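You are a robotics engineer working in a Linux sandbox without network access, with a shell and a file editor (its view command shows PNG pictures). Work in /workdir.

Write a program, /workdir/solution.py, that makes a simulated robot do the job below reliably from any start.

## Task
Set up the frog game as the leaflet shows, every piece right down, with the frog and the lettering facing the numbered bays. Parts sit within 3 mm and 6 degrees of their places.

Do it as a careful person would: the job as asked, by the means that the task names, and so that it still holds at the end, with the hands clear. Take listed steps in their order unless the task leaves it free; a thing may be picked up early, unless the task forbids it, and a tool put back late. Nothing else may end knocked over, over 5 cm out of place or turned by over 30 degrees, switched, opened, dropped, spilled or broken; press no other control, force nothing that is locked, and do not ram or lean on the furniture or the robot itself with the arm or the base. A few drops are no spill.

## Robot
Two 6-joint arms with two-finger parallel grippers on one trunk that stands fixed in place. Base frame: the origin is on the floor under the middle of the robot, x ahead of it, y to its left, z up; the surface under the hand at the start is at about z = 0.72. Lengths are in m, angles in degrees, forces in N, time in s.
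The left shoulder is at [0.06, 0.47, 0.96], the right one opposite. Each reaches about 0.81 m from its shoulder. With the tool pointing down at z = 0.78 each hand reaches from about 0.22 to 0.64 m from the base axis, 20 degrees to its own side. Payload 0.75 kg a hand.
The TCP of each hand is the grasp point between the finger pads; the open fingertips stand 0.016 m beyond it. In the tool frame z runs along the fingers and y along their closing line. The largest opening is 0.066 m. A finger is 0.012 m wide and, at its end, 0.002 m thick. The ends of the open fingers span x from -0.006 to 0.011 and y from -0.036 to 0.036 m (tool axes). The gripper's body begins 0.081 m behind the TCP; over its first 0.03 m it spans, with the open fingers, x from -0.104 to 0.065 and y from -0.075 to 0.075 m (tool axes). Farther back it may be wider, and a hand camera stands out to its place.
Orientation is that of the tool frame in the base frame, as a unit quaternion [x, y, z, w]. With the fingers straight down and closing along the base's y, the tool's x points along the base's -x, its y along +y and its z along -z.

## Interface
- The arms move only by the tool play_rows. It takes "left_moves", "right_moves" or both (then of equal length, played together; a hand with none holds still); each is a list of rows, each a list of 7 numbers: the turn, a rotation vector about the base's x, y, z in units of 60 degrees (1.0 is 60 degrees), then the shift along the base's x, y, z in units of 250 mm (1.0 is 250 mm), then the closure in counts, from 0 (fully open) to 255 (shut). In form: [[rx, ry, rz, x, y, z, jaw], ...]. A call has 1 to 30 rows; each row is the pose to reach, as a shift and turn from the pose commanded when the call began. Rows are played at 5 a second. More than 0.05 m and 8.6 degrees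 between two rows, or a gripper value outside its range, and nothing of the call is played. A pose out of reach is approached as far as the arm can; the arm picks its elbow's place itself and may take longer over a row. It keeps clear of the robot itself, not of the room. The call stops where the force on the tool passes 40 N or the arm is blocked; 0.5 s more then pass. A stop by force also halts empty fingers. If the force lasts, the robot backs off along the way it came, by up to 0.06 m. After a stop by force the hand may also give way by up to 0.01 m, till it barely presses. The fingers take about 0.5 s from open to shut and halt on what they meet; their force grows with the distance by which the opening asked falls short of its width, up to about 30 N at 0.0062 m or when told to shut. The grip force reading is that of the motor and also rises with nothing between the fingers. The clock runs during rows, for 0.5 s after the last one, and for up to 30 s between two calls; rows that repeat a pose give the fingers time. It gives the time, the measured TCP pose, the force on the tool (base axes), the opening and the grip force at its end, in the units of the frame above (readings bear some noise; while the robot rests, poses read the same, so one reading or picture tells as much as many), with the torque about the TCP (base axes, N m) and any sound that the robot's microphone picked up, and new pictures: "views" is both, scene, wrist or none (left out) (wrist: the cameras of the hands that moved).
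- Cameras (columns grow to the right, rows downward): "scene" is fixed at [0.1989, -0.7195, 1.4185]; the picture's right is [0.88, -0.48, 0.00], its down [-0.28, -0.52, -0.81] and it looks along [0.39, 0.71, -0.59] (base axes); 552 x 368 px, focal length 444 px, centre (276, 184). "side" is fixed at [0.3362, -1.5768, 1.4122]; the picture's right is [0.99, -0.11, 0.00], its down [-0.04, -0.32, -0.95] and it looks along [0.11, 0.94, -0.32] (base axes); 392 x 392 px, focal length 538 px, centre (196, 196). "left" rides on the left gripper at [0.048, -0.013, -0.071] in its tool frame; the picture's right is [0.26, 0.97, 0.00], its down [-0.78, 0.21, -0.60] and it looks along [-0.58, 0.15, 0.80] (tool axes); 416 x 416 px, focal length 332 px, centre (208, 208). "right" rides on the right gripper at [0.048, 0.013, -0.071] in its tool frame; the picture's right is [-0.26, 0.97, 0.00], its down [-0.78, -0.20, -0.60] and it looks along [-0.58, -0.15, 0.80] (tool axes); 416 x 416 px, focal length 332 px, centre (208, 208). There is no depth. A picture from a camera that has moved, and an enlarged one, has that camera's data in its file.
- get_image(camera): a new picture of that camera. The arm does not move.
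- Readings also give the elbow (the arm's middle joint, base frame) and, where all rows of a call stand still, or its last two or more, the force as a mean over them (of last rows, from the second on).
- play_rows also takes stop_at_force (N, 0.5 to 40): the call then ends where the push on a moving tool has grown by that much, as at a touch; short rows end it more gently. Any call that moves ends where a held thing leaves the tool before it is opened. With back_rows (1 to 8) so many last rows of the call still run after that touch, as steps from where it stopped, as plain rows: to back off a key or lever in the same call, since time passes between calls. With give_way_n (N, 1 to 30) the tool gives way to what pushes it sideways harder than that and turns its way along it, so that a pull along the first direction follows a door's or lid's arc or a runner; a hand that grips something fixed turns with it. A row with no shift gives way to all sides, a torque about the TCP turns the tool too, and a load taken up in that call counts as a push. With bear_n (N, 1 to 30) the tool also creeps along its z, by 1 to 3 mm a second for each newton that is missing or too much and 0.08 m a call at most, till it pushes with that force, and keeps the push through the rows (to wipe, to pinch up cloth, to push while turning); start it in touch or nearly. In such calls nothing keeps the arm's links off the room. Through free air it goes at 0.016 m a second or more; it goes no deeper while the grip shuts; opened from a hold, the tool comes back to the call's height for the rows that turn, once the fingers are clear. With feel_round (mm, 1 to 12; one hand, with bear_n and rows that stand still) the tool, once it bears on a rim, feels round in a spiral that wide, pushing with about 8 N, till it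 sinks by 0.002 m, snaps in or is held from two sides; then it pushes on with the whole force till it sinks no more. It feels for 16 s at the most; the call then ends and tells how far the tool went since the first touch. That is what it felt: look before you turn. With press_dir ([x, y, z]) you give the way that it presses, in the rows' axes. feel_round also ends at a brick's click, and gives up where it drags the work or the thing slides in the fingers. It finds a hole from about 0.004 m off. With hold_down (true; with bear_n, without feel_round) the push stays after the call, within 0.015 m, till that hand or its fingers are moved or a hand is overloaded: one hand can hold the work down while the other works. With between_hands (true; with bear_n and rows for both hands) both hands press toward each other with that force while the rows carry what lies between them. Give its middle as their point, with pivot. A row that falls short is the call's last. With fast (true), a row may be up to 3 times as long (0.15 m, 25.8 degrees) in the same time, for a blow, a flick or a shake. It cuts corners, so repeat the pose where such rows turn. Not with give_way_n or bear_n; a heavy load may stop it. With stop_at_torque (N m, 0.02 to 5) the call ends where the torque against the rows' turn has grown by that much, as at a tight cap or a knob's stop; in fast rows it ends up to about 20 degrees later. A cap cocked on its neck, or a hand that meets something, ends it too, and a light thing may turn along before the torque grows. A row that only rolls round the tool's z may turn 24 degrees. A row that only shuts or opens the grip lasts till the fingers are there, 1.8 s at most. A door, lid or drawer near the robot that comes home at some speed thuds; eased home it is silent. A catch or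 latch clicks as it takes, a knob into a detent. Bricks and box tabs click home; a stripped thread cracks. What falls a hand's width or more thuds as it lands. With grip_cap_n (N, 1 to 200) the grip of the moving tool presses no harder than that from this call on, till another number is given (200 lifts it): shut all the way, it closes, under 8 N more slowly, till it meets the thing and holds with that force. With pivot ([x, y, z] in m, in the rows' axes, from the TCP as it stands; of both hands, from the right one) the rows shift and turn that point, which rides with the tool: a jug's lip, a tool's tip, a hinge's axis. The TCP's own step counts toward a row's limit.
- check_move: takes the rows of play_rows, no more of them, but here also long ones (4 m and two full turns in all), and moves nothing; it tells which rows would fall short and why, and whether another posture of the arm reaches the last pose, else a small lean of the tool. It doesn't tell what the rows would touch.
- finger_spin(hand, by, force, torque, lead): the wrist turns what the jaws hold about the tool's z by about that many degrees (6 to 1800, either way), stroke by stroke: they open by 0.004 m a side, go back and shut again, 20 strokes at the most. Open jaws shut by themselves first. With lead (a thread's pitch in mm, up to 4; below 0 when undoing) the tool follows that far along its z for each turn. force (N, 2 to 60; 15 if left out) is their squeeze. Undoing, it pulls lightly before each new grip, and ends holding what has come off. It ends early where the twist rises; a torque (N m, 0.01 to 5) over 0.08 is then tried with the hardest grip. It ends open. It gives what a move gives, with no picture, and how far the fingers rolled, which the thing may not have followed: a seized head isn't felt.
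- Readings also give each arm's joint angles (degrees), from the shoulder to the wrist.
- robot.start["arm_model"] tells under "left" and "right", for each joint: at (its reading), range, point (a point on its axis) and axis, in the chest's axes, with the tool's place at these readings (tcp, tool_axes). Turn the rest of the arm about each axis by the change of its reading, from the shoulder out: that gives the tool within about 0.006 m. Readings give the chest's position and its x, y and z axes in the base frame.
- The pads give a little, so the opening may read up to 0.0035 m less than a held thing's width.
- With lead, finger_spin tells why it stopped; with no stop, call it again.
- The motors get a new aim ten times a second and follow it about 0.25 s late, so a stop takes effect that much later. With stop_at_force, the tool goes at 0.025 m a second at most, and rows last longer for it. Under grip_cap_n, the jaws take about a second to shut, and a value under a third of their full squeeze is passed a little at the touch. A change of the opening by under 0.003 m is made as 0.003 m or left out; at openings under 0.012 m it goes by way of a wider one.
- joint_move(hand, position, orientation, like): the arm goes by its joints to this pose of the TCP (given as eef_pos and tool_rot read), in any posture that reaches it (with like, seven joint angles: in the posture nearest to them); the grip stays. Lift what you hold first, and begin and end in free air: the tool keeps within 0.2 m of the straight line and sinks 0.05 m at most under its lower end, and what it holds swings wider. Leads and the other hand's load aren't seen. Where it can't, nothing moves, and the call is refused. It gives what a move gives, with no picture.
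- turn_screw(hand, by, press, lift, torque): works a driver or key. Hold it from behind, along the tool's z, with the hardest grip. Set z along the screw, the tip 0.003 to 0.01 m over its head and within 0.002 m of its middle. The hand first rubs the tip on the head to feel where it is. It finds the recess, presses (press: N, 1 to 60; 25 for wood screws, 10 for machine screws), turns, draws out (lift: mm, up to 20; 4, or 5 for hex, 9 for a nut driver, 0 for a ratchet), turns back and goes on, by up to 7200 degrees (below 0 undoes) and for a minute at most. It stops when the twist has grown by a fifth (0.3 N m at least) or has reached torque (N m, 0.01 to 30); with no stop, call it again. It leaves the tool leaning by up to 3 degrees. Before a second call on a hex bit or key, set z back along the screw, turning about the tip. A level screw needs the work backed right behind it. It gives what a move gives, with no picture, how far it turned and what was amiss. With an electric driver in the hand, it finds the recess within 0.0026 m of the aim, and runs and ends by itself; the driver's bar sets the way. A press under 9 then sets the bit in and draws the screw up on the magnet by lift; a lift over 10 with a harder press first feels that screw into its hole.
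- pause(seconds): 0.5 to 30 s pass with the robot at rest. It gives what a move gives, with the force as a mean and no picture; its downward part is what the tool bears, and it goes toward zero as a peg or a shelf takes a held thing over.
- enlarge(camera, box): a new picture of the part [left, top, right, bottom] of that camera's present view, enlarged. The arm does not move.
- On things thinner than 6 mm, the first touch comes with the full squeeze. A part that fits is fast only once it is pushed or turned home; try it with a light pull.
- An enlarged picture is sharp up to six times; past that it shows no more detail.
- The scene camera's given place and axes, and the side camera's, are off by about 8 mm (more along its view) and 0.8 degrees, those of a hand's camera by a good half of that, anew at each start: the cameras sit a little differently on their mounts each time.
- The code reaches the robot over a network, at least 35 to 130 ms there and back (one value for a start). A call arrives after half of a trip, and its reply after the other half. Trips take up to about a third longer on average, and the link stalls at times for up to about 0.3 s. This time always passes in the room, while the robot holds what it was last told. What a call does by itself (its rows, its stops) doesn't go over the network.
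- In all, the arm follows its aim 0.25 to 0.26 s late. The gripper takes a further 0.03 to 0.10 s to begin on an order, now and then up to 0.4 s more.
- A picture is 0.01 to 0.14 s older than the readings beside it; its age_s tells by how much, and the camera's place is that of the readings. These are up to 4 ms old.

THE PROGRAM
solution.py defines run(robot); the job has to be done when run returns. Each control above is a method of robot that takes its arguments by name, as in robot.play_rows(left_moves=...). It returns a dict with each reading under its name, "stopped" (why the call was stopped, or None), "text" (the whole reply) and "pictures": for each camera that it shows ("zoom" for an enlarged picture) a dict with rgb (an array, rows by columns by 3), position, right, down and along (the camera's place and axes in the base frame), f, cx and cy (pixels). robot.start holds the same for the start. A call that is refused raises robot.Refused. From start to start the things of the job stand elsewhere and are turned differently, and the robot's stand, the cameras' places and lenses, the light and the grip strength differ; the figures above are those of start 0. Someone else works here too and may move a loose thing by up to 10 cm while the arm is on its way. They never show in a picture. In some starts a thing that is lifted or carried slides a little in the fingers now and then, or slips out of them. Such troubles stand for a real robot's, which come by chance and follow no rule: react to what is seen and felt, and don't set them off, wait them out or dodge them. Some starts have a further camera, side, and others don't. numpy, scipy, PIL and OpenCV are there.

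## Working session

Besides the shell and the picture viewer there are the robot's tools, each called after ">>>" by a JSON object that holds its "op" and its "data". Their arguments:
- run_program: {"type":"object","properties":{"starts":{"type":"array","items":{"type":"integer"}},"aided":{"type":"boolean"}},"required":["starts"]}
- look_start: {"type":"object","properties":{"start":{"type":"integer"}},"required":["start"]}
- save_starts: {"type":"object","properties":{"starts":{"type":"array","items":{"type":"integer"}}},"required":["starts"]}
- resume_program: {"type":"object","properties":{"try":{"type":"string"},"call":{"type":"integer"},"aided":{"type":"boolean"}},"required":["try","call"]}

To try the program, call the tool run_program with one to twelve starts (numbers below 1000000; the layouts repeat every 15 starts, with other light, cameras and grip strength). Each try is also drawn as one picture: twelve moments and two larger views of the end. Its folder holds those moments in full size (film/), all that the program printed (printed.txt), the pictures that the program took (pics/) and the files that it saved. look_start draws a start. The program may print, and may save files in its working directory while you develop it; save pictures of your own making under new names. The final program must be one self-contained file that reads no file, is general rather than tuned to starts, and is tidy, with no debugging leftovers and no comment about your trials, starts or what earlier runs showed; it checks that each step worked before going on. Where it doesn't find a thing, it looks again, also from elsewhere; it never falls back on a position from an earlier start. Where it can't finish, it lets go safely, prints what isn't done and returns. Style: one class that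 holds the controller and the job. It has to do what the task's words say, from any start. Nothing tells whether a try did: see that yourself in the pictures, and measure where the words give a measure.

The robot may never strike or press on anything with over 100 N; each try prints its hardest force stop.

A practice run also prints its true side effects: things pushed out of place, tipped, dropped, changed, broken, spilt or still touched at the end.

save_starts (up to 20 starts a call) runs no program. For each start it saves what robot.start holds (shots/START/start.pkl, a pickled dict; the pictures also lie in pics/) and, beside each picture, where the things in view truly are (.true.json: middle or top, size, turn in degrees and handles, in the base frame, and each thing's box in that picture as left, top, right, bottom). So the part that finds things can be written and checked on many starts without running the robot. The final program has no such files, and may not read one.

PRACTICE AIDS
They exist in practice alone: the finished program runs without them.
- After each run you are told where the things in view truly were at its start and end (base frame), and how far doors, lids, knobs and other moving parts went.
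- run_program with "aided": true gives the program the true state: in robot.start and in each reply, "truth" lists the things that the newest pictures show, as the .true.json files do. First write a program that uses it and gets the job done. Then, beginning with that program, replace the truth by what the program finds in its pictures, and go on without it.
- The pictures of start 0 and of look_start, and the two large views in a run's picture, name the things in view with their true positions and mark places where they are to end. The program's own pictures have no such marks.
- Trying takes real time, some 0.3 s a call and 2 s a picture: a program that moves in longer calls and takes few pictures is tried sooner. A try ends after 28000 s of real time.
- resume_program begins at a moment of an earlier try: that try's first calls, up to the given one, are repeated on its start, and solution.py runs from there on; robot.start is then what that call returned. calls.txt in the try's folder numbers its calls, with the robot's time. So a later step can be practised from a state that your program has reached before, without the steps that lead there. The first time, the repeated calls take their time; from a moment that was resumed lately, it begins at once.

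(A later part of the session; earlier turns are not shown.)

```bash
cd /workdir && cat dev/src/25_paint.py dev/src/30_filter.py dev/src/40_track.py
```

```text
# ------------------------------------------------------------------------- pictures

# Paints that a picture does not tell apart from the one named.
ALIKE = {'black': ('black', 'green'), 'green': ('green', 'black', 'frog'),
         'frog': ('frog', 'green'), 'red': ('red',), 'brass': ('brass', 'yellow'),
         'yellow': ('yellow', 'brass', 'wood'), 'wood': ('wood', 'brass', 'yellow')}


def ramp(values, low, high):
    return np.clip((values - low) / (high - low), 0, 1)


def paint_maps(rgb):
    """For each paint, how much every pixel looks like it, from 0 to 1."""
    logs = np.log(cv2.GaussianBlur(rgb, (0, 0), 0.6) + 12)
    red, green, blue = logs.transpose(2, 0, 1)
    light = logs.max(2)
    warm = ramp(red - green, -0.15, -0.03) * ramp(red - green, 0.95, 0.7)
    return {'red': ramp(red - green, 0.35, 0.85) * ramp(green - blue, 0.7, 0.35),
            'frog': ramp(green - red, -0.05, 0.25) * ramp(green - blue, 0.1, 0.5),
            'green': np.maximum(ramp(green - red, 0, 0.35) * ramp(green - blue, 0.9, 0.5),
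                                0.6 * ramp(light, 4.4, 3.6)),
            'black': ramp(light, 5.2, 3.9) * ramp(np.abs(red - green), 0.9, 0.45),
            'brass': ramp(green - blue, 0.3, 1.1) * ramp(red - green, -0.2, -0.03),
            'yellow': ramp(green - blue, 0.15, 0.5) * warm,
            'wood': ramp((green - blue) * (1 + ramp(light, 5.48, 5.58)), 0.08, 0.38)
            * warm * ramp(light, 3.6, 4.4),
            'hole': ramp(light, 5.45, 4.2)}


def view_of(picture):
    rgb = picture['rgb'].astype(np.float32)
    return Record(rgb=cv2.GaussianBlur(rgb, (0, 0), 0.7), paints=paint_maps(rgb), blurred={},
                  f=picture['f'], centre=np.array([picture['cx'], picture['cy']]) - 0.5,
                  size=np.array(rgb.shape[1::-1]))


def project(view, points):
    return points[..., :2] / np.maximum(points[..., 2:], 1) * view.f + view.centre


def sample(image, pixels):
    return cv2.remap(image, pixels.astype(np.float32), None, cv2.INTER_LINEAR,
                     borderMode=cv2.BORDER_REPLICATE)


def contrast(view, outline, poses, blur):
    """For each pose before the camera, how well the paints end at the outline."""
    rotations = poses[:, :3, :3].transpose(0, 2, 1)
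    points = outline.points @ rotations + poses[:, None, :3, 3]
    aside = outline.normals @ rotations * (points[..., 2:] * (1.2 * blur + 0.5) / view.f)
    inner, outer = project(view, points - aside), project(view, points + aside)
    shown = ((inner > 0) & (inner < view.size)).all(2)
    total = np.zeros(len(poses))
    for paint in set(outline.paints):
        if (paint, blur) not in view.blurred:
            view.blurred[paint, blur] = cv2.GaussianBlur(view.paints[paint], (0, 0), blur)
        image, mine = view.blurred[paint, blur], outline.paints == paint
        steps = sample(image, inner[:, mine]) - sample(image, outer[:, mine])
        total += (np.clip(steps, -0.1, 0.4) * shown[:, mine]).sum(1)
    return total / len(outline.paints)


def find_edges(view, pixels, normals, paints, reach):
    """How far along each normal its paint ends, in pixels; NaN where it does not."""
    steps = np.arange(-np.ceil(reach) - 3, np.ceil(reach) + 3.1, 0.5)
    lines = pixels[:, None] + normals[:, None] * steps[:, None]
    colours = sample(view.rgb, lines)
    painted = np.zeros(lines.shape[:2])
    for paint in set(paints):
        painted[paints == paint] = sample(view.paints[paint], lines[paints == paint])
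    slope = norm(colours[:, 6:-4] - colours[:, 4:-6], axis=2)
    before, peak, after = slope[:, :-2], slope[:, 1:-1], slope[:, 2:]
    drop = painted[:, 1:-11] - painted[:, 11:-1]
    steps = steps[6:-6]
    merit = ((peak >= before) & (peak > after) & (peak > 5) & (drop > 0.2)) * (
        np.minimum(drop, 0.6) * peak ** 0.3 * np.exp(-0.7 * (steps / reach) ** 2))
    best = np.arange(len(merit)), merit.argmax(1)
    curve = np.minimum(before[best] - 2 * peak[best] + after[best], -1e-6)
    found = steps[best[1]] + 0.25 * (before[best] - after[best]) / curve
    return np.where(merit[best] > 0, found, np.nan)


class FrogGame:
    """The controller and the job."""

    def __init__(self, robot):
        self.robot = robot
        self.random = np.random.default_rng(0)
        self.cov = np.zeros((0, 0))
        self.frames = {}
        self.arms = {}
        for hand in OTHER:
            self.add_arm(hand, robot.start)
        self.things = ['case', 'block', 'rack', *SEATS]
        self.known = set()
        self.homes = {}
        for name in self.things:
            self.add_frame(name, None, np.eye(4), spread(0, 0))

    # ------------------------------------------------------------------- the filter

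    def add_state(self, cov):
        slot = slice(len(self.cov), len(self.cov) + 6)
        self.cov = np.pad(self.cov, (0, 6))
        self.cov[slot, slot] = cov
        return slot

    def add_frame(self, name, parent, local, cov):
        self.frames[name] = Record(parent=parent, local=local, slot=self.add_state(cov))

    def add_arm(self, hand, start):
        read = read_joints(hand, start)
        slot = self.add_state(np.diag([1.2, 0.8, 0.8, 2.5, 2.5, 2.5]) ** 2)
        self.arms[hand] = Record(read=read, offsets=np.zeros(6), slot=slot, command=read,
                                 heading=np.ones(6), learnt=np.zeros((2, 6)), in_step=False,
                                 gap=OPEN, jaw=0, grip=None, engaged=False, force=np.zeros(3))
        picture = start['pictures'][hand]
        camera = shift(*np.array(picture['position']) * 1000 - SHOULDER[hand])
        axes = np.c_[picture['right'], picture['down'], picture['along']]
        camera[:3, :3] = Rotation.from_matrix(axes).as_matrix()
        self.arms[hand].lens = view_of(picture)
        self.add_frame(hand + ' base', None, shift(*SHOULDER[hand]), spread(0.45, 3))
        self.add_frame(hand, hand + ' base', np.eye(4), spread(0.12, 0.5))
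        self.add_frame(hand + ' camera', hand, inv(links(hand, read)[-1]) @ camera, spread(0.4, 3.5))

    def pose(self, name):
        if name is None:
            return np.eye(4)
        frame = self.frames[name]
        if name in self.arms:
            return self.tool_at(name, self.joints(name))
        return self.pose(frame.parent) @ frame.local

    def joints(self, hand):
        return self.arms[hand].read + self.arms[hand].offsets

    def tool_at(self, hand, joints):
        return self.pose(hand + ' base') @ links(hand, joints)[-1] @ self.frames[hand].local

    def joints_for(self, hand, tool, leeway=0):
        return solve(hand, inv(self.pose(hand + ' base')) @ tool @ inv(self.frames[hand].local), leeway)

    def sensitivity(self, name):
        """How a frame moves, as a twist in the base frame, with the filter's state."""
        matrix = np.zeros((6, len(self.cov)))
        while name is not None:
            matrix[:, self.frames[name].slot] = adjoint(self.pose(name))
            if name in self.arms:
                matrix[:, self.arms[name].slot] = joint_twists(name, self.joints(name), self.pose(name + ' base'))
            name = self.frames[name].parent
        return matrix

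    def relative(self, name, other):
        """The same, in the frame's own axes and as seen from another frame."""
        return adjoint(inv(self.pose(name))) @ (self.sensitivity(name) - self.sensitivity(other))

    def correct(self, matrix, information, pull):
        """The Kalman update for a measurement of matrix @ state, in information form."""
        cross = self.cov @ matrix.T
        gain = cross @ np.linalg.inv(np.eye(6) + information @ matrix @ cross)
        change = gain @ pull
        self.cov = self.cov - gain @ information @ cross.T
        # A large correction is only as good as its linearisation.
        self.cov = (self.cov + self.cov.T) / 2 + np.diag((0.06 * change) ** 2)
        for frame in self.frames.values():
            frame.local = frame.local @ exp(change[frame.slot])
        for arm in self.arms.values():
            arm.offsets = arm.offsets + change[arm.slot]

    def loosen(self, name, cov):
        slot = self.frames[name].slot
        self.cov[slot, slot] += cov

    def assume(self, name, parent, local, cov):
        """Forgets where a thing was and takes it to be at this pose in the parent."""
        frame = self.frames[name]
        frame.parent, frame.local = parent, local
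        self.cov[frame.slot] = self.cov[:, frame.slot] = 0
        self.loosen(name, cov)
        self.known.add(name)

    def attach(self, name, parent):
        """Lets a thing ride with another frame from now on."""
        frame = self.frames[name]
        step = np.eye(len(self.cov))
        step[frame.slot] = self.relative(name, parent)
        self.cov = step @ self.cov @ step.T
        frame.local, frame.parent = inv(self.pose(parent)) @ self.pose(name), parent

    def take_readings(self, reply):
        for hand, arm in self.arms.items():
            read = read_joints(hand, reply)
            moved = norm(read - arm.read)
            arm.read, arm.gap = read, reply[hand + '_finger_gap'] * 1000
            arm.force = np.array(reply[hand + '_ft_force'])
            if moved > 0.2:
                # What the calibration does not explain fades as the posture changes.
                frame, kept = self.frames[hand], 0.9 * np.exp(-moved / 20)
                frame.local = exp(log(frame.local) * kept)
                self.cov[frame.slot] *= kept
                self.cov[:, frame.slot] *= kept
                self.loosen(hand, spread(0.12, 0.5) * (1 - kept ** 2))
        return reply

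    def family(self, name):
        """A thing and all that rides on it."""
        riders = [other for other in self.things
                  if other in self.known and self.frames[other].parent == name]
        return [name] + [member for rider in riders for member in self.family(rider)]

    def root(self, name):
        """The free-standing or held thing on which this one rides."""
        parent = self.frames[name].parent
        return self.root(parent) if parent in self.things else name

    def arm_parts(self, hand, joints, gap):
        frames = [self.pose(hand + ' base') @ frame for frame in links(hand, joints)]
        parts = [(frames[1] @ turn('y', ELBOW_SET), LIMB), (frames[2], LIMB), (frames[-1], PALM)]
        parts += [(frames[-1] @ turn('z', side) @ shift(y=gap / 2), FINGER) for side in (0, 180)]
        return [(hand, pose, form) for pose, form in parts]

    def scene(self, without=()):
        """Name, pose and shape of all that is known to be there, the arms included."""
        scene = [(name, self.pose(name), SHAPES[kind(name)])
                 for name in self.things if name in self.known]
        for hand, arm in self.arms.items():
            scene += self.arm_parts(hand, self.joints(hand), arm.gap)
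        return [item for item in scene if item[0] not in without]

    # ----------------------------------------------------------------------- seeing

    def outline(self, view, camera, pose, members, scene, count=260):
        """The visible outline of things that ride on one pose, in that pose's frame."""
        eye = camera[:3, 3]
        pixel = norm(pose[:3, 3] - eye) / view.f
        placed = [(name, pose @ local, SHAPES[kind(name)]) for name, local in members]
        pieces = []
        for name, place, form in placed:
            seen_from = apply(inv(place), eye)
            step = max(2.5 * pixel, norm(form.half) / 22)
            for solid in form.solids:
                if solid.paint in ALIKE and (name != 'case' or solid.paint == 'wood'):
                    pieces.append((name, place, solid.paint, *silhouette(solid, seen_from, step)))
            for hole in form.holes if seen_from[2] > 20 else ():
                pieces.append((name, place, 'hole', *rim(hole, seen_from, 4)))
        points = np.vstack([apply(place, spots) for _, place, _, spots, _ in pieces])
        normals = np.vstack([ways @ place[:3, :3].T for _, place, _, _, ways in pieces])
        sizes = [len(piece[3]) for piece in pieces]
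        owners = np.repeat([piece[0] for piece in pieces], sizes)
        paints = np.repeat([piece[2] for piece in pieces], sizes)
        seen = apply(inv(camera), points)
        pixels = project(view, seen)
        keep = np.flatnonzero(((pixels > 4) & (pixels < view.size - 4)).all(1) & (seen[:, 2] > 30))

        scene = scene + placed
        distance = norm(points[keep] - eye, axis=1)
        aside = normals[keep] * np.maximum(2.5 * distance / view.f, 0.9)[:, None]
        _, inner_owner, inner_paint = cast(scene, eye, points[keep] - 0.5 * unit(aside))
        depth, outer_owner, outer_paint = cast(scene, eye, points[keep] + aside)
        clear = (inner_paint == paints[keep]) & (depth > distance - 1.5 * norm(aside, axis=1))
        for paint, alike in ALIKE.items():
            clear &= (paints[keep] != paint) | ~np.isin(outer_paint, alike + ('vague',))
        clear = np.where(paints[keep] == 'hole', outer_owner == owners[keep], clear)
        share = np.isin(inner_owner, [name for name, _ in members]).sum() / len(points)
        keep = keep[clear & (inner_owner == owners[keep])]
        keep = keep[np.linspace(0, len(keep) - 1, min(count, len(keep))).astype(int)]
        return Record(points=apply(inv(pose), points[keep]), paints=paints[keep],
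                      normals=normals[keep] @ pose[:3, :3], share=share)

    @staticmethod
    def edge_rows(view, outline, seen):
        """The outline's pixels and normals, and how a twist moves it along those normals."""
        points = apply(seen, outline.points)
        pixels = project(view, points)
        across = outline.normals @ seen[:2, :3].T
        scale = view.f / np.maximum(points[:, 2], 1) / norm(across, axis=1)
        rows = np.c_[np.cross(outline.points, outline.normals), outline.normals] * scale[:, None]
        return pixels, unit(across), rows

    def search(self, view, outline, seen, cov):
        """The twist, likely under this covariance, at which the outline fits best."""
        values, vectors = np.linalg.eigh(cov)
        root = vectors * np.sqrt(np.maximum(values, 0))
        effect = self.edge_rows(view, outline, seen)[2] @ root
        _, sizes, axes = np.linalg.svd(effect / np.sqrt(len(effect)), full_matrices=False)
        root = root @ axes.T
        widest = project(view, apply(seen, outline.points)).std(0).max() / 3
        blurs = [blur for blur in (16, 8, 4, 2, 1) if blur <= max(1, min(sizes[0] / 2, widest))]
        guesses = np.vstack([np.zeros(6), self.random.normal(size=(900, 6)) * 1.2])
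        for blur in np.repeat(blurs, 2):
            twists = guesses @ root.T
            poses = np.tile(np.eye(4), (len(twists), 1, 1))
            poses[:, :3, :3] = Rotation.from_rotvec(twists[:, :3]).as_matrix()
            poses[:, :3, 3] = twists[:, 3:]
            merit = contrast(view, outline, seen @ poses, blur)
            best = guesses[np.argsort(-merit * np.exp(-0.006 * (guesses ** 2).sum(1)))[:20]]
            steps = self.random.normal(size=(12, 20, 6)) * np.minimum(0.35 * blur / (sizes + 1e-9), 0.4)
            guesses = np.vstack([best, *(best + steps)])
        return root @ best[0], merit.max()

    def align(self, view, camera, pose, members, cov):
        """Fits an outline to a picture, from a pose that is uncertain by this covariance."""
        scene = self.scene([name for name, _ in members])
        fit = Record(twist=np.zeros(6), score=0.0, count=0, matched=0, share=0)
        seen = inv(camera) @ pose
        outline = self.outline(view, camera, pose, members, scene, 130)
        if len(outline.points) < 12:
            return fit
        fit.count = len(outline.points)
        twist, _ = self.search(view, outline, seen, cov)
        blunt = max(0.5, 0.2 * view.f / norm(seen[:3, 3]))
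        for reach in (9, 6, 4.5, 3.5, 3):
            if reach in (9, 3.5):
                outline = self.outline(view, camera, pose @ exp(twist), members, scene)
                if len(outline.points) < 12:
                    return fit
            pixels, normals, rows = self.edge_rows(view, outline, seen @ exp(twist))
            offsets = find_edges(view, pixels, normals, outline.paints, reach * blunt + 1)
            found = ~np.isnan(offsets)
            rows = rows[found]
            aims = offsets[found] + rows @ twist
            noise = blunt * np.where(outline.paints[found] == 'wood', 2, 1)
            for _ in range(4):
                weights = 1 / (noise ** 2 + (3 * (aims - rows @ twist) / reach) ** 2)
                fit.information, fit.pull = rows.T * weights @ rows, rows.T * weights @ aims
                twist = cov @ np.linalg.solve(np.eye(6) + fit.information @ cov, fit.pull)
        fit.twist, fit.count, fit.share = twist, len(found), outline.share
        fit.matched = np.exp(-((aims - rows @ twist) / (3 * noise)) ** 2).sum()
        fit.score = fit.matched / fit.count
        return fit
```

```bash
cd /workdir && cat dev/src/45_look.py dev/src/50_plan.py
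```

```text
    def members(self, name):
        """The things whose outlines show where this one is, with their poses in it."""
        names = [name] if name == 'case' else self.family(name)
        return [(member, inv(self.pose(name)) @ self.pose(member)) for member in names]

    def slack(self, name):
        """How a thing may have moved unnoticed: on the table, in the fingers or in its seat."""
        parent = self.frames[name].parent
        if parent is None:
            axes, cov = np.eye(4), spread((0, 0, 5), (12, 12, 0))
        elif parent in self.arms:
            axes, cov = self.pose(parent), spread((2, 7, 2), (4, 0.3, 4))
        else:
            axes, cov = self.pose(parent), spread(3, (2, 2, 4))
        if parent is None or parent in self.things:
            axes[:3, 3] = self.pose(name)[:3, 3]
        into = adjoint(inv(self.pose(name)) @ axes)
        return into @ cov @ into.T

    def observe(self, view, hand, name):
        """Corrects the filter by one thing in one picture.

        Tells whether it is there, or None if too little of it is in sight."""
        camera, pose, members = self.pose(hand + ' camera'), self.pose(name), self.members(name)
        floor = spread(0.4, 0.6) if len(members) > 1 else spread(6 / SHAPES[kind(name)].half.max(), 0.15)
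        matrix = self.relative(name, hand + ' camera')
        cov = matrix @ self.cov @ matrix.T + floor
        fit, moved = self.align(view, camera, pose, members, 2 * cov), False
        if fit.count < 20:
            return None
        if fit.score < 0.85:
            wider = self.align(view, camera, pose, members, cov + self.slack(name))
            if wider.score > fit.score + 0.08 and wider.matched > fit.matched:
                fit, moved = wider, True
        if fit.score < 0.55:
            return False
        soften = np.linalg.inv(3 * np.eye(6) + fit.information @ floor)
        information, pull = soften @ fit.information, soften @ fit.pull
        surprise = np.linalg.solve(np.eye(6) + information @ cov, pull)
        if moved or surprise @ cov @ surprise > 25:
            self.loosen(name, self.slack(name))
        self.correct(matrix, information, pull)
        return True

    def discover(self, view, hand, name):
        """Seeks a thing that stands anywhere on the table in this picture."""
        camera = self.pose(hand + ' camera')
        members = self.members(name) if name in self.known else [(name, np.eye(4))] + [
            (part, local) for part, (holder, local) in PACKED.items() if holder == name]
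        sway = spread((0.05, 0.05, 5), (8, 8, 5 if name == 'frog' else 0.2))
        best, found = 0.62, None
        for pose in self.likely_poses(view, camera, members, shift(z=TABLE + STANDING[name])):
            matrix = adjoint(inv(pose)) @ self.sensitivity(hand + ' camera')
            matrix[2:5] = 0
            fit = self.align(view, camera, pose, members, sway + matrix @ self.cov @ matrix.T)
            merit = fit.score * min(1, fit.share / 0.6, fit.count / 30)
            if merit > best:
                best, found = merit, pose @ exp(fit.twist * [0, 0, 1, 1, 1, 0])
        if found is None:
            return False
        self.assume(name, None, found, sway + spread(0, (40, 40, 0)))
        for part, local in members[1:]:
            self.assume(part, name, local, SEATED[kind(part)])
        self.observe(view, hand, name)
        return True

    def likely_poses(self, view, camera, members, stance):
        """Slides and turns an outline over a plan of the picture; gives its best poses."""
        form = SHAPES[kind(members[0][0])]
        height, cell, rim_cells = apply(stance, form.centre)[2], 4, int(form.half.max() / 4) + 5
        height = stance[2, 3] if form.holes else height
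        grid = np.mgrid[-200:1300:cell, -1000:1000:cell, :1][..., 0].transpose(1, 2, 0) + [0, 0, height]
        pixels = project(view, apply(inv(camera), grid))
        shown = ((pixels > 0) & (pixels < view.size)).all(2)
        plans = {paint: np.where(shown, cv2.GaussianBlur(sample(image, pixels), (0, 0), 1), np.nan)
                 for paint, image in view.paints.items()}
        plan, radius = np.nan_to_num(plans[form.paint]), form.half[:2].mean() / cell
        patch = cv2.GaussianBlur(plan, (0, 0), 0.6 * radius) - cv2.GaussianBlur(plan, (0, 0), 1.5 * radius)
        patch *= (np.abs(grid[..., :2] - [540, 0]) < [380, 620]).all(2)
        size, trials = 2 * rim_cells + 1, []
        for _ in range(4):
            peak = np.array(np.unravel_index(patch.argmax(), patch.shape))
            if patch.max() < 0.04:
                break
            cv2.circle(patch, peak[::-1].tolist(), rim_cells, 0, -1)
            for coarse in range(0, 360, 30):
                spot = upright(*grid[tuple(peak)][:2], 0, coarse)
                outline = self.outline(view, camera, spot @ stance, members, [], 140)
                best = []
                for fine in range(-12, 13, 6) if len(outline.points) > 20 else ():
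                    pose, corners = spot @ turn('z', fine) @ stance, []
                    for aside in (-4, 6):
                        rays = apply(pose, outline.points + aside * outline.normals) - camera[:3, 3]
                        flat = camera[:3, 3] + rays * (height - camera[2, 3]) / rays[:, 2:]
                        corners.append(np.clip(np.round((flat - grid[0, 0])[:, :2] / cell) - rim_cells,
                                               0, np.array(patch.shape) - size).astype(int))
                    steps = np.array([plans[paint][a:a + size, b:b + size] - plans[paint][c:c + size, d:d + size]
                                      for paint, (a, b), (c, d) in zip(outline.paints, *corners)])
                    merit = np.nan_to_num(steps.clip(-0.1, 0.3)).mean(0) * min(1, outline.share / 0.7)
                    offset = np.array(np.unravel_index(merit.argmax(), merit.shape)) - rim_cells
                    best.append((merit.max(), shift(*offset * cell) @ pose))
                trials += sorted(best, key=lambda trial: -trial[0])[:1]
        return [pose for _, pose in sorted(trials, key=lambda trial: -trial[0])[:5]]

    def picture(self, hand, points=None):
        """A picture from a hand's camera, enlarged to just hold the points."""
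        lens = self.arms[hand].lens
        if points is not None:
            pixels = project(lens, apply(inv(self.pose(hand + ' camera')), points))
            low, high = np.clip([pixels.min(0), pixels.max(0)], 0, lens.size)
            half = np.maximum(((high - low) / lens.size).max() * 0.5 + 0.08, 0.17) * lens.size
            if half[0] < 0.42 * lens.size[0]:
                middle = np.clip((low + high) / 2, half, lens.size - half)
                corners = np.r_[middle - half, middle + half].tolist()
                return view_of(self.robot.enlarge(camera=hand, box=corners)['pictures']['zoom'])
        return view_of(self.robot.get_image(camera=hand)['pictures'][hand])

    def face(self, hand, points, distance, elevation, earlier=(), ignore=()):
        """Takes a hand to where its camera sees the points, unlike in the earlier postures."""
        target, mount = points.mean(0), self.frames[hand + ' camera'].local
        options = []
        for _ in range(2500):
            azimuth, roll = self.random.uniform(-180, 180, 2)
            camera = (upright(*target, azimuth) @ turn('y', 90 + self.random.uniform(*elevation))
                      @ turn('z', roll) @ shift(z=-self.random.uniform(*distance)) @ turn('x', -12))
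            joints = self.joints_for(hand, camera @ inv(mount))
            if joints is not None and joints[2] > 46:
                options.append((joints, camera[:3, 3]))
                if len(options) == 90:
                    break
        if not options:
            return False
        postures, eyes = map(np.array, zip(*options))
        starts, ends = np.repeat(eyes, len(points), 0), np.tile(points, (len(eyes), 1))
        depth = cast(self.scene([hand, *ignore]), starts, ends)[0]
        merit = 4 * (depth > norm(ends - starts, axis=1) - 4).reshape(len(eyes), -1).mean(1)
        merit -= np.abs(postures - self.joints(hand)) @ PACE / 90
        if len(earlier):
            before = unit(np.array([(self.tool_at(hand, joints) @ mount)[:3, 3] for joints in earlier]) - target)
            apart = np.degrees(np.arccos(np.clip(unit(eyes - target) @ before.T, -1, 1)))
            merit += 2 * ramp(apart.min(1), 0, 60)
            merit += ramp(norm(postures[:, None] - earlier, axis=2).min(1), 0, 100) * (len(earlier) > 1) * 2
        obstacles = self.obstacles([hand])
        lowest = TABLE + (110 if self.known == set(self.things) else 170)
        for joints in postures[np.argsort(-merit)]:
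            skin = self.arm_points(hand, joints)
            if skin[:, 2].min() > lowest and self.clearance(skin, obstacles) > 35 and self.route(hand, joints):
                self.travel(hand, joints, False)
                return True
        return False

    def landmarks(self, name, pose=None):
        """A few points spread over a thing; of the case, over its deck."""
        if name == 'case':
            points = np.array([(*hole[:2], 0) for hole in SHAPES[name].holes])
        else:
            points = np.vstack([apply(local, SHAPES[kind(member)].skin) for member, local in self.members(name)])
            points = points[self.random.permutation(len(points))[:30]]
        return apply(self.pose(name) if pose is None else pose, points)

    def seek(self, names, hand=None):
        """Looks the table over, part by part, till these free-standing things are found."""
        missing = list(names)
        spots = [np.array(spot) for spot in SURVEY]
        if names[0] in self.known:
            last = self.pose(names[0])[:2, 3]
            spots = [last, last] + sorted(spots, key=lambda spot: norm(spot - last))
        for spot in spots * 2:
            viewer = hand or ('left' if spot[1] > 0 else 'right')
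            points = circle(12) * 130 + [*spot, TABLE + 70]
            if self.face(viewer, points, (340, 480), (45, 85), ignore=self.things):
                view = self.picture(viewer)
                missing = [name for name in missing if not self.discover(view, viewer, name)]
            if not missing:
                return
        raise Setback('cannot find: ' + ', '.join(missing))

    def inspect(self, hand, name, views=2):
        """Looks at a free-standing thing from several sides, and seeks it if it is gone."""
        earlier = []
        size = norm(SHAPES[kind(name)].half)
        for _ in range(views + 4):
            if not any(self.face(hand, self.landmarks(name), (160 + 0.6 * size, far + 0.6 * size), (low, 80),
                                 earlier, self.family(name)[name == 'case':])
                       for far, low in ((260, 35), (480, 20))):
                raise Setback(f'cannot get a view of the {name}')
            seen = self.observe(self.picture(hand, self.landmarks(name)), hand, name)
            earlier.append(self.joints(hand))
            views -= bool(seen)
            if views == 0:
                return
            if seen is False and not self.discover(self.picture(hand), hand, name):
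                self.seek([name], hand)
        raise Setback(f'cannot make out the {name}')

    # --------------------------------------------------------------------- planning

    def obstacles(self, without):
        """Nested boxes round all but the named things; an arm gets a wider berth."""
        found = [(pose, np.array(half), [], 0) for name, pose, half in ROOM if name not in without]
        for name, pose, form in self.scene(without):
            inner = [(inv(pose @ solid.frame), solid.half) for solid in form.solids]
            found.append((pose @ shift(*form.centre), form.half, inner, 25 * (name in self.arms)))
        return found

    @staticmethod
    def gaps(points, obstacles, enough):
        """How far each point is from the obstacles, up to a distance that is enough."""
        least = np.full(len(points), float(enough))
        low, high = points.min(0), points.max(0)
        for pose, half, inner, berth in obstacles:
            extent = np.abs(pose[:3, :3]) @ half + enough + berth
            if (pose[:3, 3] - extent > high).any() or (pose[:3, 3] + extent < low).any():
                continue
            near = np.flatnonzero((np.abs(apply(inv(pose), points)) < half + enough + berth).all(1))
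            for back, size in (inner or [(inv(pose), half)]) if len(near) else ():
                least[near] = np.minimum(least[near], box_distance(apply(back, points[near]), size) - berth)
        return least

    def clearance(self, points, obstacles, enough=40):
        return self.gaps(points, obstacles, enough).min()

    def arm_points(self, hand, joints, gap=None):
        parts = self.arm_parts(hand, joints, self.arms[hand].gap if gap is None else gap)
        return np.vstack([apply(pose, form.skin) for _, pose, form in parts])

    def strain(self, hand, tools):
        """How awkward the worst of these tool poses is for an arm; infinite out of reach."""
        worst, last = 0, None
        for tool in tools:
            joints = self.joints_for(hand, tool)
            if joints is None or last is not None and np.abs(joints - last).max() > 70:
                return np.inf
            room = np.minimum(joints - LOWEST, HIGHEST - joints)
            worst, last = max(worst, 3 * (ramp(room, 14, 0) ** 2).sum()), joints
        return worst

    def grasp_cost(self, hand, grip, pose, obstacles):
        """The cost of taking or leaving a thing at this pose with this grasp."""
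        tool = pose @ grip.tool
        tools = [tool, tool @ shift(z=-STANDOFF), shift(z=LIFT) @ tool]
        cost = self.strain(hand, tools) if tool[2, 2] < -0.1 else np.inf
        if cost == np.inf:
            return cost
        room = min(self.clearance(self.arm_points(hand, self.joints_for(hand, tool), grip.opening), obstacles, 14)
                   for tool in tools[:2])
        return cost + 4 * ramp(room, 14, 3) ** 2 if room > 3 else np.inf

    def pick_options(self, name):
        """Cost, hand and grasp of every way to take a part as it is, the best first."""
        holder = self.frames[name].parent
        if holder in self.arms:
            return [(0, holder, Record(**{**vars(self.arms[holder].grip), 'tool': inv(self.frames[name].local)}))]
        obstacles, pose = self.obstacles([name, *self.arms]), self.pose(name)
        options = [(grip.cost + self.grasp_cost(hand, grip, pose, obstacles), hand, grip)
                   for hand in self.arms for grip in GRASPS[kind(name)]]
        return sorted((option for option in options if option[0] < np.inf), key=lambda option: option[0])

    def best_transfer(self, name, options, base, seat):
        """The best of these grasps for seating a part, and the way round in which it goes."""
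        obstacles = self.obstacles([name, *self.arms])
        best = Record(cost=np.inf)
        for cost, hand, grip in options:
            for twin in TWINS[kind(name)] if cost < best.cost and not grip.rough else ():
                pose = self.pose(base) @ seat @ twin
                total = cost + 4 * (pose @ grip.tool)[2, 1] ** 2
                if total < best.cost:
                    total += self.grasp_cost(hand, grip, pose, obstacles)
                if total < best.cost:
                    best = Record(cost=total, hand=hand, grip=grip, seat=seat @ twin)
        return best

    def best_stopover(self, name, options):
        """Where to stand a loose part on the table so that it can be taken better."""
        obstacles = self.obstacles([name, *self.arms])
        crowd = self.obstacles([name, 'table', *self.arms])
        onward = [self.best_transfer(name, [(grip.cost, hand, grip)], 'case', SEATS[name])
                  for hand in self.arms for grip in GRASPS[kind(name)] if grip.cost < 6]
        onward = sorted((way for way in onward if way.cost < np.inf), key=lambda way: way.cost)[:24]
        stances = [twin for twin in TWINS[kind(name)] if np.abs(twin[2, :3]).max() > 0.99]
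        best = Record(cost=np.inf)
        for _ in range(500):
            x, y, yaw = self.random.uniform((250, -480, -180), (680, 480, 180))
            pose = upright(x, y, TABLE + STANDING[name], yaw) @ stances[self.random.integers(len(stances))]
            room = self.clearance(apply(pose, SHAPES[name].skin), crowd, 70)
            if room < 25:
                continue
            later = 12 + min(norm(pose[:3, 3] - SHOULDER[hand]) for hand in self.arms) / 25
            for way in onward:
                if way.cost < later:
                    later = min(later, way.cost + self.grasp_cost(way.hand, way.grip, pose, obstacles))
            later += (70 - room) / 20
            for cost, hand, grip in options[:12]:
                if cost + later < best.cost:
                    total = cost + later + self.grasp_cost(hand, grip, pose, obstacles)
                    if total < best.cost:
                        best = Record(cost=total, later=later, hand=hand, grip=grip, pose=pose)
        return best

    def remoteness(self, base, parts):
        """A function that tells for poses of a base how hard these parts are to seat."""
        def stretch(hand, wrists):
            beyond = np.maximum(norm(wrists - SHOULDER[hand], axis=-1) - 550, 0) / 12
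            return np.minimum(beyond ** 2, 8 + beyond)

        terms = []
        for name in parts:
            pose, held = self.pose(name), self.frames[name].parent in self.arms
            options = self.pick_options(name)
            hand = options[0][1] if options else 'left' if pose[1, 3] > 0 else 'right'
            costs, wrists = [], []
            known = {id(grip): cost for cost, taker, grip in options if taker == hand}
            for grip in [options[0][2]] if held else GRASPS[kind(name)]:
                wrist = apply(grip.tool, [0, 0, -HAND])
                seats = np.array([apply(SEATS[name] @ twin, wrist) for twin in TWINS[kind(name)]])
                seats = seats[seats[:, 2] > (130 if name == 'wheel' else 0)]
                if grip.rough or not len(seats):
                    continue
                if base == 'case':
                    cost = known.get(id(grip), grip.cost + 12 + stretch(hand, apply(pose, wrist)))
                    costs += [min(cost, grip.cost + 3) if name in STANDING else cost] * len(seats)
                    wrists += list(seats)
                else:
                    guess = grip.cost + 4 + stretch(hand, apply(self.pose('case'), seats)).min()
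                    costs.append(min(guess, self.best_transfer(name, [(grip.cost, hand, grip)], 'case', SEATS[name]).cost))
                    wrists.append(apply(inv(self.pose(base)) @ pose, wrist))
            terms.append((1 if terms else 3, hand, np.array(costs), np.array(wrists)))

        def measure(poses):
            return sum(weight * (costs + stretch(hand, wrists @ poses[:, :3, :3].transpose(0, 2, 1)
                                                 + poses[:, None, :3, 3])).min(1)
                       for weight, hand, costs, wrists in terms)
        return measure

    def best_stroke(self, base, measure):
        """The straight pull or push that lowers a measure of a base's pose the most."""
        family, start = self.family(base), self.pose(base)
        now, strokes = measure(start[None])[0], []
        for member in [base] if base == 'case' else family:
            local = inv(start) @ self.pose(member)
            for handle, way in product(HANDLES.get(kind(member), ()), circle(24)):
                pad, poses = apply(local, handle.pad), [start]
                while len(poses) < (26 if handle.inward is None else 13):
                    if handle.inward is not None and poses[-1][:3, :3] @ handle.inward @ way < 0.85:
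                        break
                    point = apply(poses[-1], pad)
                    lever = (point - poses[-1][:3, 3]) * [1, 1, 0]
                    swing = np.cross(lever, 10 * way)[2] / (lever @ lever + (0.9 * norm(SHAPES[base].half[:2])) ** 2)
                    poses.append(upright(*point + 10 * way, np.degrees(swing)) @ shift(*-point) @ poses[-1])
                gains = now - measure(np.array(poses)) - 0.08 * np.arange(len(poses))
                strokes.append((gains, poses, member, local, handle))
        crowd = self.obstacles([*family, 'table', *self.arms])
        skin = np.vstack([apply(inv(start) @ self.pose(name), SHAPES[kind(name)].skin[::3]) for name in family])
        needed = min(15, self.clearance(apply(start, skin), crowd) - 4)
        best = Record(gain=0, worth=0)
        for gains, poses, member, local, handle in sorted(strokes, key=lambda stroke: -stroke[0].max()):
            if gains.max() <= max(best.worth, 1.5):
                break
            free = next((i for i, pose in enumerate(poses)
                         if self.clearance(apply(pose, skin), crowd, 15) < needed), len(poses))
            for hand, grip in product(self.arms, handle.grips):
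                tools = [pose @ local @ grip.tool for pose in poses[:free]]
                reached = next((i for i, tool in enumerate(tools) if self.strain(hand, [tools[0], tool]) == np.inf), free)
                if self.arms[hand].grip or reached < 2 or gains[:reached].max() <= best.worth:
                    continue
                last = gains[:reached].argmax()
                cost = (grip.cost + self.grasp_cost(hand, grip, start @ local, self.obstacles([member, *self.arms]))
                        + self.grasp_cost(hand, grip, poses[last] @ local, crowd))
                worth = gains[last] / (1 + cost / 40)
                if worth > best.worth:
                    best = Record(gain=gains[last], worth=worth, base=base, member=member, hand=hand, grip=grip,
                                  move=poses[last] @ inv(start))
        return best
```

```bash
cd /workdir && cat dev/src/60_move.py dev/src/70_handle.py
```

```text
    # ----------------------------------------------------------------------- moving

    def lag(self, hand, joints, heading):
        """How far each joint's command has to lead it, going this way, against friction and weight."""
        frames = links(hand, joints)
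        stretch = norm(frames[3][:2, 3]) / 80
        rising = np.array([0.12, -0.1 - 0.05 * stretch, -0.15, 0.2, 0.2, 0.2])
        falling = np.array([-0.12, -0.4 - 0.24 * stretch, -0.8, -0.2, -0.3, -0.2])
        weight = sum(WEIGHT.get(kind(name), 0) for name in self.family(hand)[1:])
        sag = weight * joint_twists(hand, joints, shift(*-frames[-1][:3, 3]))[5] * SOFTNESS
        learnt = self.arms[hand].learnt
        return sag + np.where(heading > 0, rising + learnt[1], falling + learnt[0])

    def play(self, hand, commands, **options):
        """Plays joint commands, one a row; tells whether all of them ran."""
        arm = self.arms[hand]
        path = [arm.command]
        for command in commands:
            count = int(strides(hand, [path[-1], command])[0] / 0.95) + 1
            path += list(np.linspace(path[-1], command, count + 1)[1:])
        for first in range(1, len(path), 30):
            before = links(hand, arm.command)[-1]
            tools = [links(hand, command)[-1] for command in path[first:first + 30]]
            rows = [np.r_[np.degrees(log(tool @ inv(before))[:3]) / 60,
                          (tool - before)[:3, 3] / 250, arm.jaw].tolist() for tool in tools]
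            reply = self.take_readings(self.robot.play_rows(**{hand + '_moves': rows}, **options))
            arm.command = path[first + len(rows) - 1]
            if reply['stopped'] or any('out of reach' in key for key in reply):
                arm.command, arm.in_step = arm.read, False
                return False
        return True

    def synchronise(self, hand):
        """Makes the robot's own idea of the commanded pose the same as ours."""
        arm = self.arms[hand]
        command = self.neutral(hand)
        tool = shift(*SHOULDER[hand]) @ links(hand, command)[-1]
        try:
            self.take_readings(self.robot.joint_move(
                hand=hand, position=(tool[:3, 3] / 1000).tolist(),
                orientation=Rotation.from_matrix(tool[:3, :3]).as_quat().tolist(),
                like=np.insert(command, 2, 0).tolist()))
        except self.robot.Refused:
            return
        arm.command, arm.in_step = command, True

    def commands(self, hand, path, onward=False):
        """Commands that take the true joints along a path, despite offsets and friction.

        Onward, they carry on from the present command rather than from the model."""
        arm = self.arms[hand]
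        last, commands = self.joints(hand), []
        extra = arm.command - arm.read - self.lag(hand, last, arm.heading)
        for joints in path:
            moving = np.abs(joints - last) > 0.05
            arm.heading = np.where(moving, np.sign(joints - last), arm.heading)
            last, extra = np.where(moving, joints, last), extra * (~moving | onward)
            commands.append(joints - arm.offsets + self.lag(hand, joints, arm.heading) + extra)
        return np.array(commands)

    def follow(self, hand, commands, rest=3):
        if not self.play(hand, [*commands, *[commands[-1]] * rest]):
            raise Setback(f'the {hand} arm was stopped')

    def reach(self, hand, tool):
        joints = self.joints_for(hand, tool, 7)
        if joints is None:
            raise Setback(f'the {hand} arm does not reach')
        return joints

    def line(self, hand, origin, tool, speed):
        """The joints, row by row, along a straight move of the tool."""
        twist = log(inv(origin) @ tool)
        count = int(max(norm(twist[3:]), 200 * norm(twist[:3])) * 5 / speed) + 2
        return np.array([self.reach(hand, origin @ exp(twist * share)) for share in eased(count)])

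    def glide(self, hand, tool, speed=30.0):
        """A straight move through free air, which also teaches the joints' present lag."""
        arm, start = self.arms[hand], self.joints(hand)
        path = self.line(hand, self.pose(hand), tool, speed)
        self.follow(hand, self.commands(hand, path), 5)
        miss = np.clip(path[-1] - self.joints(hand), -0.6, 0.6) * (np.abs(path[-1] - start) > 0.25)
        arm.learnt[(arm.heading > 0).astype(int), range(6)] += 0.35 * miss
        arm.learnt = np.clip(arm.learnt, -0.9, 0.9)

    def wrist_steps(self, hand, point):
        """Steps of the wrist that shift a point by a millimetre in x or y, or turn it a degree.

        Shoulder and elbow have too much friction for such small moves."""
        twists = joint_twists(hand, self.joints(hand), shift(*-point) @ self.pose(hand + ' base'))[:, 3:]
        effect = np.vstack([twists[3:5], np.degrees(twists[2]), 0.08 * np.eye(3)])
        return np.vstack([np.zeros((3, 3)), np.linalg.pinv(effect)[:, :3]])

    def settle(self, hand, tool):
        """Glides to a pose, and again if the joints stuck on the way."""
        for _ in range(3):
            self.glide(hand, tool, 20)
            if norm((tool - self.pose(hand))[:3, 3] * [1, 1, 0.7]) < 1.7:
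                break

    def relax(self, hand):
        """Eases the command back to where the arm is, so that it no longer pushes."""
        arm = self.arms[hand]
        self.play(hand, np.linspace(arm.command, self.neutral(hand), 6)[1:])

    def neutral(self, hand):
        read = self.arms[hand].read
        return read + (self.lag(hand, read, 1) + self.lag(hand, read, -1)) / 2

    def set_gap(self, hand, gap, rest=4):
        arm = self.arms[hand]
        arm.jaw = float(np.clip(255 * (1 - gap / OPEN), 0, 255))
        self.play(hand, [arm.command] * rest)

    def route(self, hand, goal):
        """Corners of a joint path that keeps the arm and its load clear, or None."""
        load = self.family(hand)[1:]
        obstacles = self.obstacles([hand, *load])
        carried = [apply(inv(self.pose(hand)) @ self.pose(name), SHAPES[kind(name)].skin)
                   for name in load]

        def room(joints):
            points = [apply(self.tool_at(hand, joints), skin) for skin in carried]
            return self.gaps(np.vstack([self.arm_points(hand, joints), *points]), obstacles, 40)

        def clear(corners):
            for a, b in zip(corners, corners[1:]):
                length, done = 45 * np.abs(b - a) @ PACE + 1e-6, 0
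                while done < length:
                    joints = a + (b - a) * done / length
                    need = np.min([np.minimum(0.8 * gaps, gaps - 2) + 20 * ramp(np.abs(joints - end) @ PACE, 1, 6)
                                   for end, gaps in ends], axis=0)
                    spare = (room(joints) - np.minimum(need, 20)).min()
                    if spare < 0:
                        return False
                    done += spare + 14
            return True

        def raised(joints, angle):
            return np.clip(joints + [0, -angle, angle / 3, 0, angle * 2 / 3, 0], LOWEST, HIGHEST)

        start = self.joints(hand)
        ends = [(start, room(start)), (goal, room(goal))]
        if clear([start, goal]):
            return [start, goal]
        for attempt, angle in enumerate([8, 16, 28, 40] * 8):
            corners = [start, raised(start, angle), raised(goal, angle), goal]
            if attempt > 3:
                middle = raised((start + goal) / 2, 40) + self.random.normal(size=6) * 18
                corners.insert(2, np.clip(middle, LOWEST, HIGHEST))
            if clear(corners):
                return corners
        return None

    def travel(self, hand, goal, may_ask=True, gap=OPEN):
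        """Goes to a posture round all that is known, sending the other arm away if need be."""
        if not self.arms[hand].in_step:
            self.synchronise(hand)
        if may_ask:
            self.make_way(hand, [goal])
        free = self.arms[hand].grip is None
        if free and gap < self.arms[hand].gap - 2:
            self.set_gap(hand, gap)
        corners = self.route(hand, goal)
        if corners is None and may_ask:
            self.travel(OTHER[hand], REST, False)
            corners = self.route(hand, goal)
        if corners is None:
            raise Setback('there is no clear way')
        path, shares = [], np.linspace(0, 1, 21)
        for a, b in zip(corners, corners[1:]):
            rows = np.r_[0, strides(hand, np.linspace(a, b, 21)).cumsum()] / 0.8
            path += [a + (b - a) * np.interp(share * rows[-1], rows, shares) for share in eased(int(rows[-1]) + 4)]
        self.follow(hand, self.commands(hand, path))
        if free and gap > self.arms[hand].gap + 2:
            self.set_gap(hand, gap)

    def make_way(self, hand, postures):
        """Sends the other arm to rest if it is near any of these postures."""
        other = self.obstacles([hand, *self.things, *(name for name, _, _ in ROOM)])
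        if any(self.clearance(self.arm_points(hand, joints), other) < 35 for joints in postures):
            self.travel(OTHER[hand], REST, False)

    # --------------------------------------------------------------------- handling

    def confirm(self, hand, name):
        """Looks at a thing and what it rides on, and breaks off if it has been moved."""
        before, root = self.pose(name), self.root(name)
        points = self.landmarks(name)
        view = self.picture(hand, np.vstack([points, points.mean(0) + circle(8) * 45]))
        seen = self.observe(view, hand, root)
        if seen and root != name:
            self.observe(view, hand, name)
        if seen is False or norm((self.pose(name) - before)[:3, 3]) > 8:
            raise Setback(f'the {name} is not where it was')

    def close_in(self, hand, name, grip):
        """Brings the open fingers round a thing, watching that it stays, and shuts them."""
        def tool(back):
            return self.pose(name) @ grip.tool @ shift(z=-back)

        way = self.line(hand, tool(STANDOFF), tool(0), 200)
        self.make_way(hand, way)
        self.travel(hand, self.reach(hand, tool(STANDOFF)), gap=grip.opening)
        self.confirm(hand, name)
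        self.arms[hand].engaged = True
        self.glide(hand, tool(STANDOFF - 20))
        self.settle(hand, tool(0))
        if grip.width:
            self.set_gap(hand, 0, 5)
            if not -4.5 < self.arms[hand].gap - grip.width < 3 + 6 * (grip.rough or name == 'case'):
                raise Setback(f'the fingers did not close on the {name} as they should')

    def let_go(self, hand, opening):
        """Opens the fingers and draws them back the way they came."""
        arm = self.arms[hand]
        self.relax(hand)
        self.set_gap(hand, opening)
        arm.grip, arm.engaged = None, False
        self.glide(hand, self.pose(hand) @ shift(z=-STANDOFF), 40)

    def take(self, hand, name, grip):
        root = self.root(name)
        self.close_in(hand, name, grip)
        # The pads square the part up; along them it stays as it stood.
        askew = log(inv(self.pose(hand)) @ self.pose(name) @ grip.tool) * [0, 1, 0, 1, 0, 1]
        into = adjoint(grip.tool)
        cov = into @ spread(4 if grip.rough else 1.5, (1, 0.6, 1)) @ into.T
        self.loosen(root, spread((0, 0, 1), (2, 2, 0)))
        self.assume(name, hand, exp(askew) @ inv(grip.tool), cov)
        arm = self.arms[hand]
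        arm.grip, arm.held_gap = grip, arm.gap
        self.glide(hand, shift(z=PEG + 3) @ self.pose(hand), 8)
        self.glide(hand, shift(z=LIFT - PEG) @ self.pose(hand))
        arm.engaged = False

    def surroundings(self, name, base):
        """Points on a part, and round it on the base below."""
        points = self.landmarks(name)
        below = np.vstack([points[:10], points.mean(0) + circle(10) * 55])
        below[:, 2] = self.pose(base)[2, 3] if base else TABLE
        return np.vstack([points, below])

    def watch(self, hand, name, base, earlier):
        """Has the other hand look, from a new side, at a part and the base under it."""
        viewer, points = OTHER[hand], self.surroundings(name, base)
        size = norm(SHAPES[kind(name)].half)
        if not any(self.face(viewer, points, (190 + size, far + size), (low, 60), earlier, [name])
                   for far, low in ((320, 22), (560, 15))):
            return None
        earlier.append(self.joints(viewer))
        view = self.picture(viewer, points)
        if base and self.observe(view, viewer, base) is False:
            raise Setback(f'the {base} is not where it was')
        return self.observe(view, viewer, name)

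    def work_in(self, hand, name, goal, entry):
        """Lowers a part into its seat, circling a little so that it finds its way in."""
        point = goal[:3, 3]
        steps, tool = self.wrist_steps(hand, point), goal @ inv(self.frames[name].local)

        def height():
            return self.pose(name)[2, 3] - point[2]

        def press(top, bottom, radius, rows):
            path = [self.reach(hand, shift(z=top + (bottom - top) * share) @ tool) for share in eased(rows)]
            commands = self.commands(hand, path)
            commands[:, 3:] = (path + self.neutral(hand) - self.joints(hand))[:, 3:]
            phase = np.arange(rows) * 2 * np.pi / 7
            circling = np.c_[np.cos(phase), np.sin(phase), 0.4 * np.sin(phase * 0.62)] * radius
            circling *= ramp(np.minimum(np.arange(rows) + 1, np.arange(rows)[::-1]), 0, 4)[:, None]
            self.follow(hand, commands + circling @ steps.T, 2)

        aim = entry - 5
        press(height(), aim, 1.5, 24)
        for radius in (3, 4.5):
            if height() > entry - 3:
                press(aim, aim - 1, radius, 28)
                aim -= 1
        if height() > entry - 3:
            return
        press(aim, -1.5, 1.5, 24)
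        for depth in (1.5, 4.5):
            if height() > 0.8:
                press(-depth, -depth - 3, 2.5, 18)

    def glance(self, hand, name, base):
        """Looks at a held part and the base under it with both cameras, from where they are."""
        self.loosen(name, self.slack(name) / 100)
        seen = []
        for viewer in (OTHER[hand], hand):
            view = self.picture(viewer, self.surroundings(name, base))
            self.observe(view, viewer, base)
            seen.append(self.observe(view, viewer, name))
        if False in seen and True not in seen:
            raise Setback(f'the {name} does not sit in the fingers as it did')

    def seat(self, hand, name, base, seat):
        """Carries the held part over its seat, lines it up by sight and puts it in."""
        def tool(lift):
            # A side board comes down a little way off the back board.
            away = shift(x=-0.5 * (lift - entry - 4) * (kind(name) == 'side'))
            return shift(z=lift) @ self.pose(base) @ seat @ away @ inv(self.frames[name].local)

        entry, earlier = 12 if name == 'wheel' else PEG, []
        self.make_way(hand, self.line(hand, tool(LIFT), tool(0), 200))
        self.travel(hand, self.reach(hand, tool(LIFT)))
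        self.arms[hand].engaged = True
        self.loosen(name, self.slack(name) / 50)
        for lift in (entry + 16, entry + 10):
            if self.watch(hand, name, base, earlier) is False:
                raise Setback(f'the {name} does not sit in the fingers as it did')
            self.glide(hand, tool(lift))
        self.glance(hand, name, base)
        self.settle(hand, tool(entry + 4))
        self.work_in(hand, name, self.pose(base) @ seat, entry)
        self.loosen(base, spread((0, 0, 0.2), (0.5, 0.5, 0)))
        self.glance(hand, name, base)
        miss = (self.pose(name) - self.pose(base) @ seat)[:3, 3]
        if norm(miss[:2]) > 3.5 or miss[2] > entry / 3:
            raise Setback(f'the {name} did not go in')
        self.assume(name, base, seat, SEATED[kind(name)] + spread(0.5, (0.3, 0.3, 1.5)))
        self.let_go(hand, self.arms[hand].grip.opening)
        self.watch(hand, name, base, [])

    def stand(self, hand, name, pose):
        """Stands the held part on the table."""
        def tool(lift):
            return shift(z=lift) @ pose @ inv(self.frames[name].local)

        self.make_way(hand, self.line(hand, tool(LIFT), tool(0), 200))
        self.travel(hand, self.reach(hand, tool(LIFT)))
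        self.arms[hand].engaged = True
        self.watch(hand, name, None, [])
        self.glide(hand, tool(8))
        self.follow(hand, self.commands(hand, self.line(hand, self.pose(hand), tool(-3), 5)))
        self.assume(name, None, pose, spread((0.05, 0.05, 4), (3, 3, 0.2)))
        self.let_go(hand, self.arms[hand].grip.opening)

    def slide(self, stroke):
        """Pulls or pushes a base along the table."""
        hand, base = stroke.hand, stroke.base
        self.homes.setdefault(base, self.pose(base))
        tool = self.pose(stroke.member) @ stroke.grip.tool
        self.travel(OTHER[hand], REST, False)
        self.close_in(hand, stroke.member, stroke.grip)
        if not stroke.grip.width:
            tool = tool @ shift(z=PUSH_GAP - 6)
            self.follow(hand, self.commands(hand, self.line(hand, self.pose(hand), tool, 20)))
        before, path = self.pose(hand), self.line(hand, tool, stroke.move @ tool, 25)
        self.play(hand, self.commands(hand, path))
        self.play(hand, self.commands(hand, np.linspace(self.joints(hand), path[-1], 8), onward=True))
        moved = self.pose(hand) @ inv(before) @ self.pose(base)
        self.assume(base, None, upright(*moved[:2, 3], TABLE + STANDING[base], yaw_of(moved)),
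                    spread((0.05, 0.05, 8), (15, 15, 0.2)))
        self.let_go(hand, stroke.grip.opening)
        if not self.observe(self.picture(hand), hand, base):
            self.inspect(self.viewer(base), base, 1)
```

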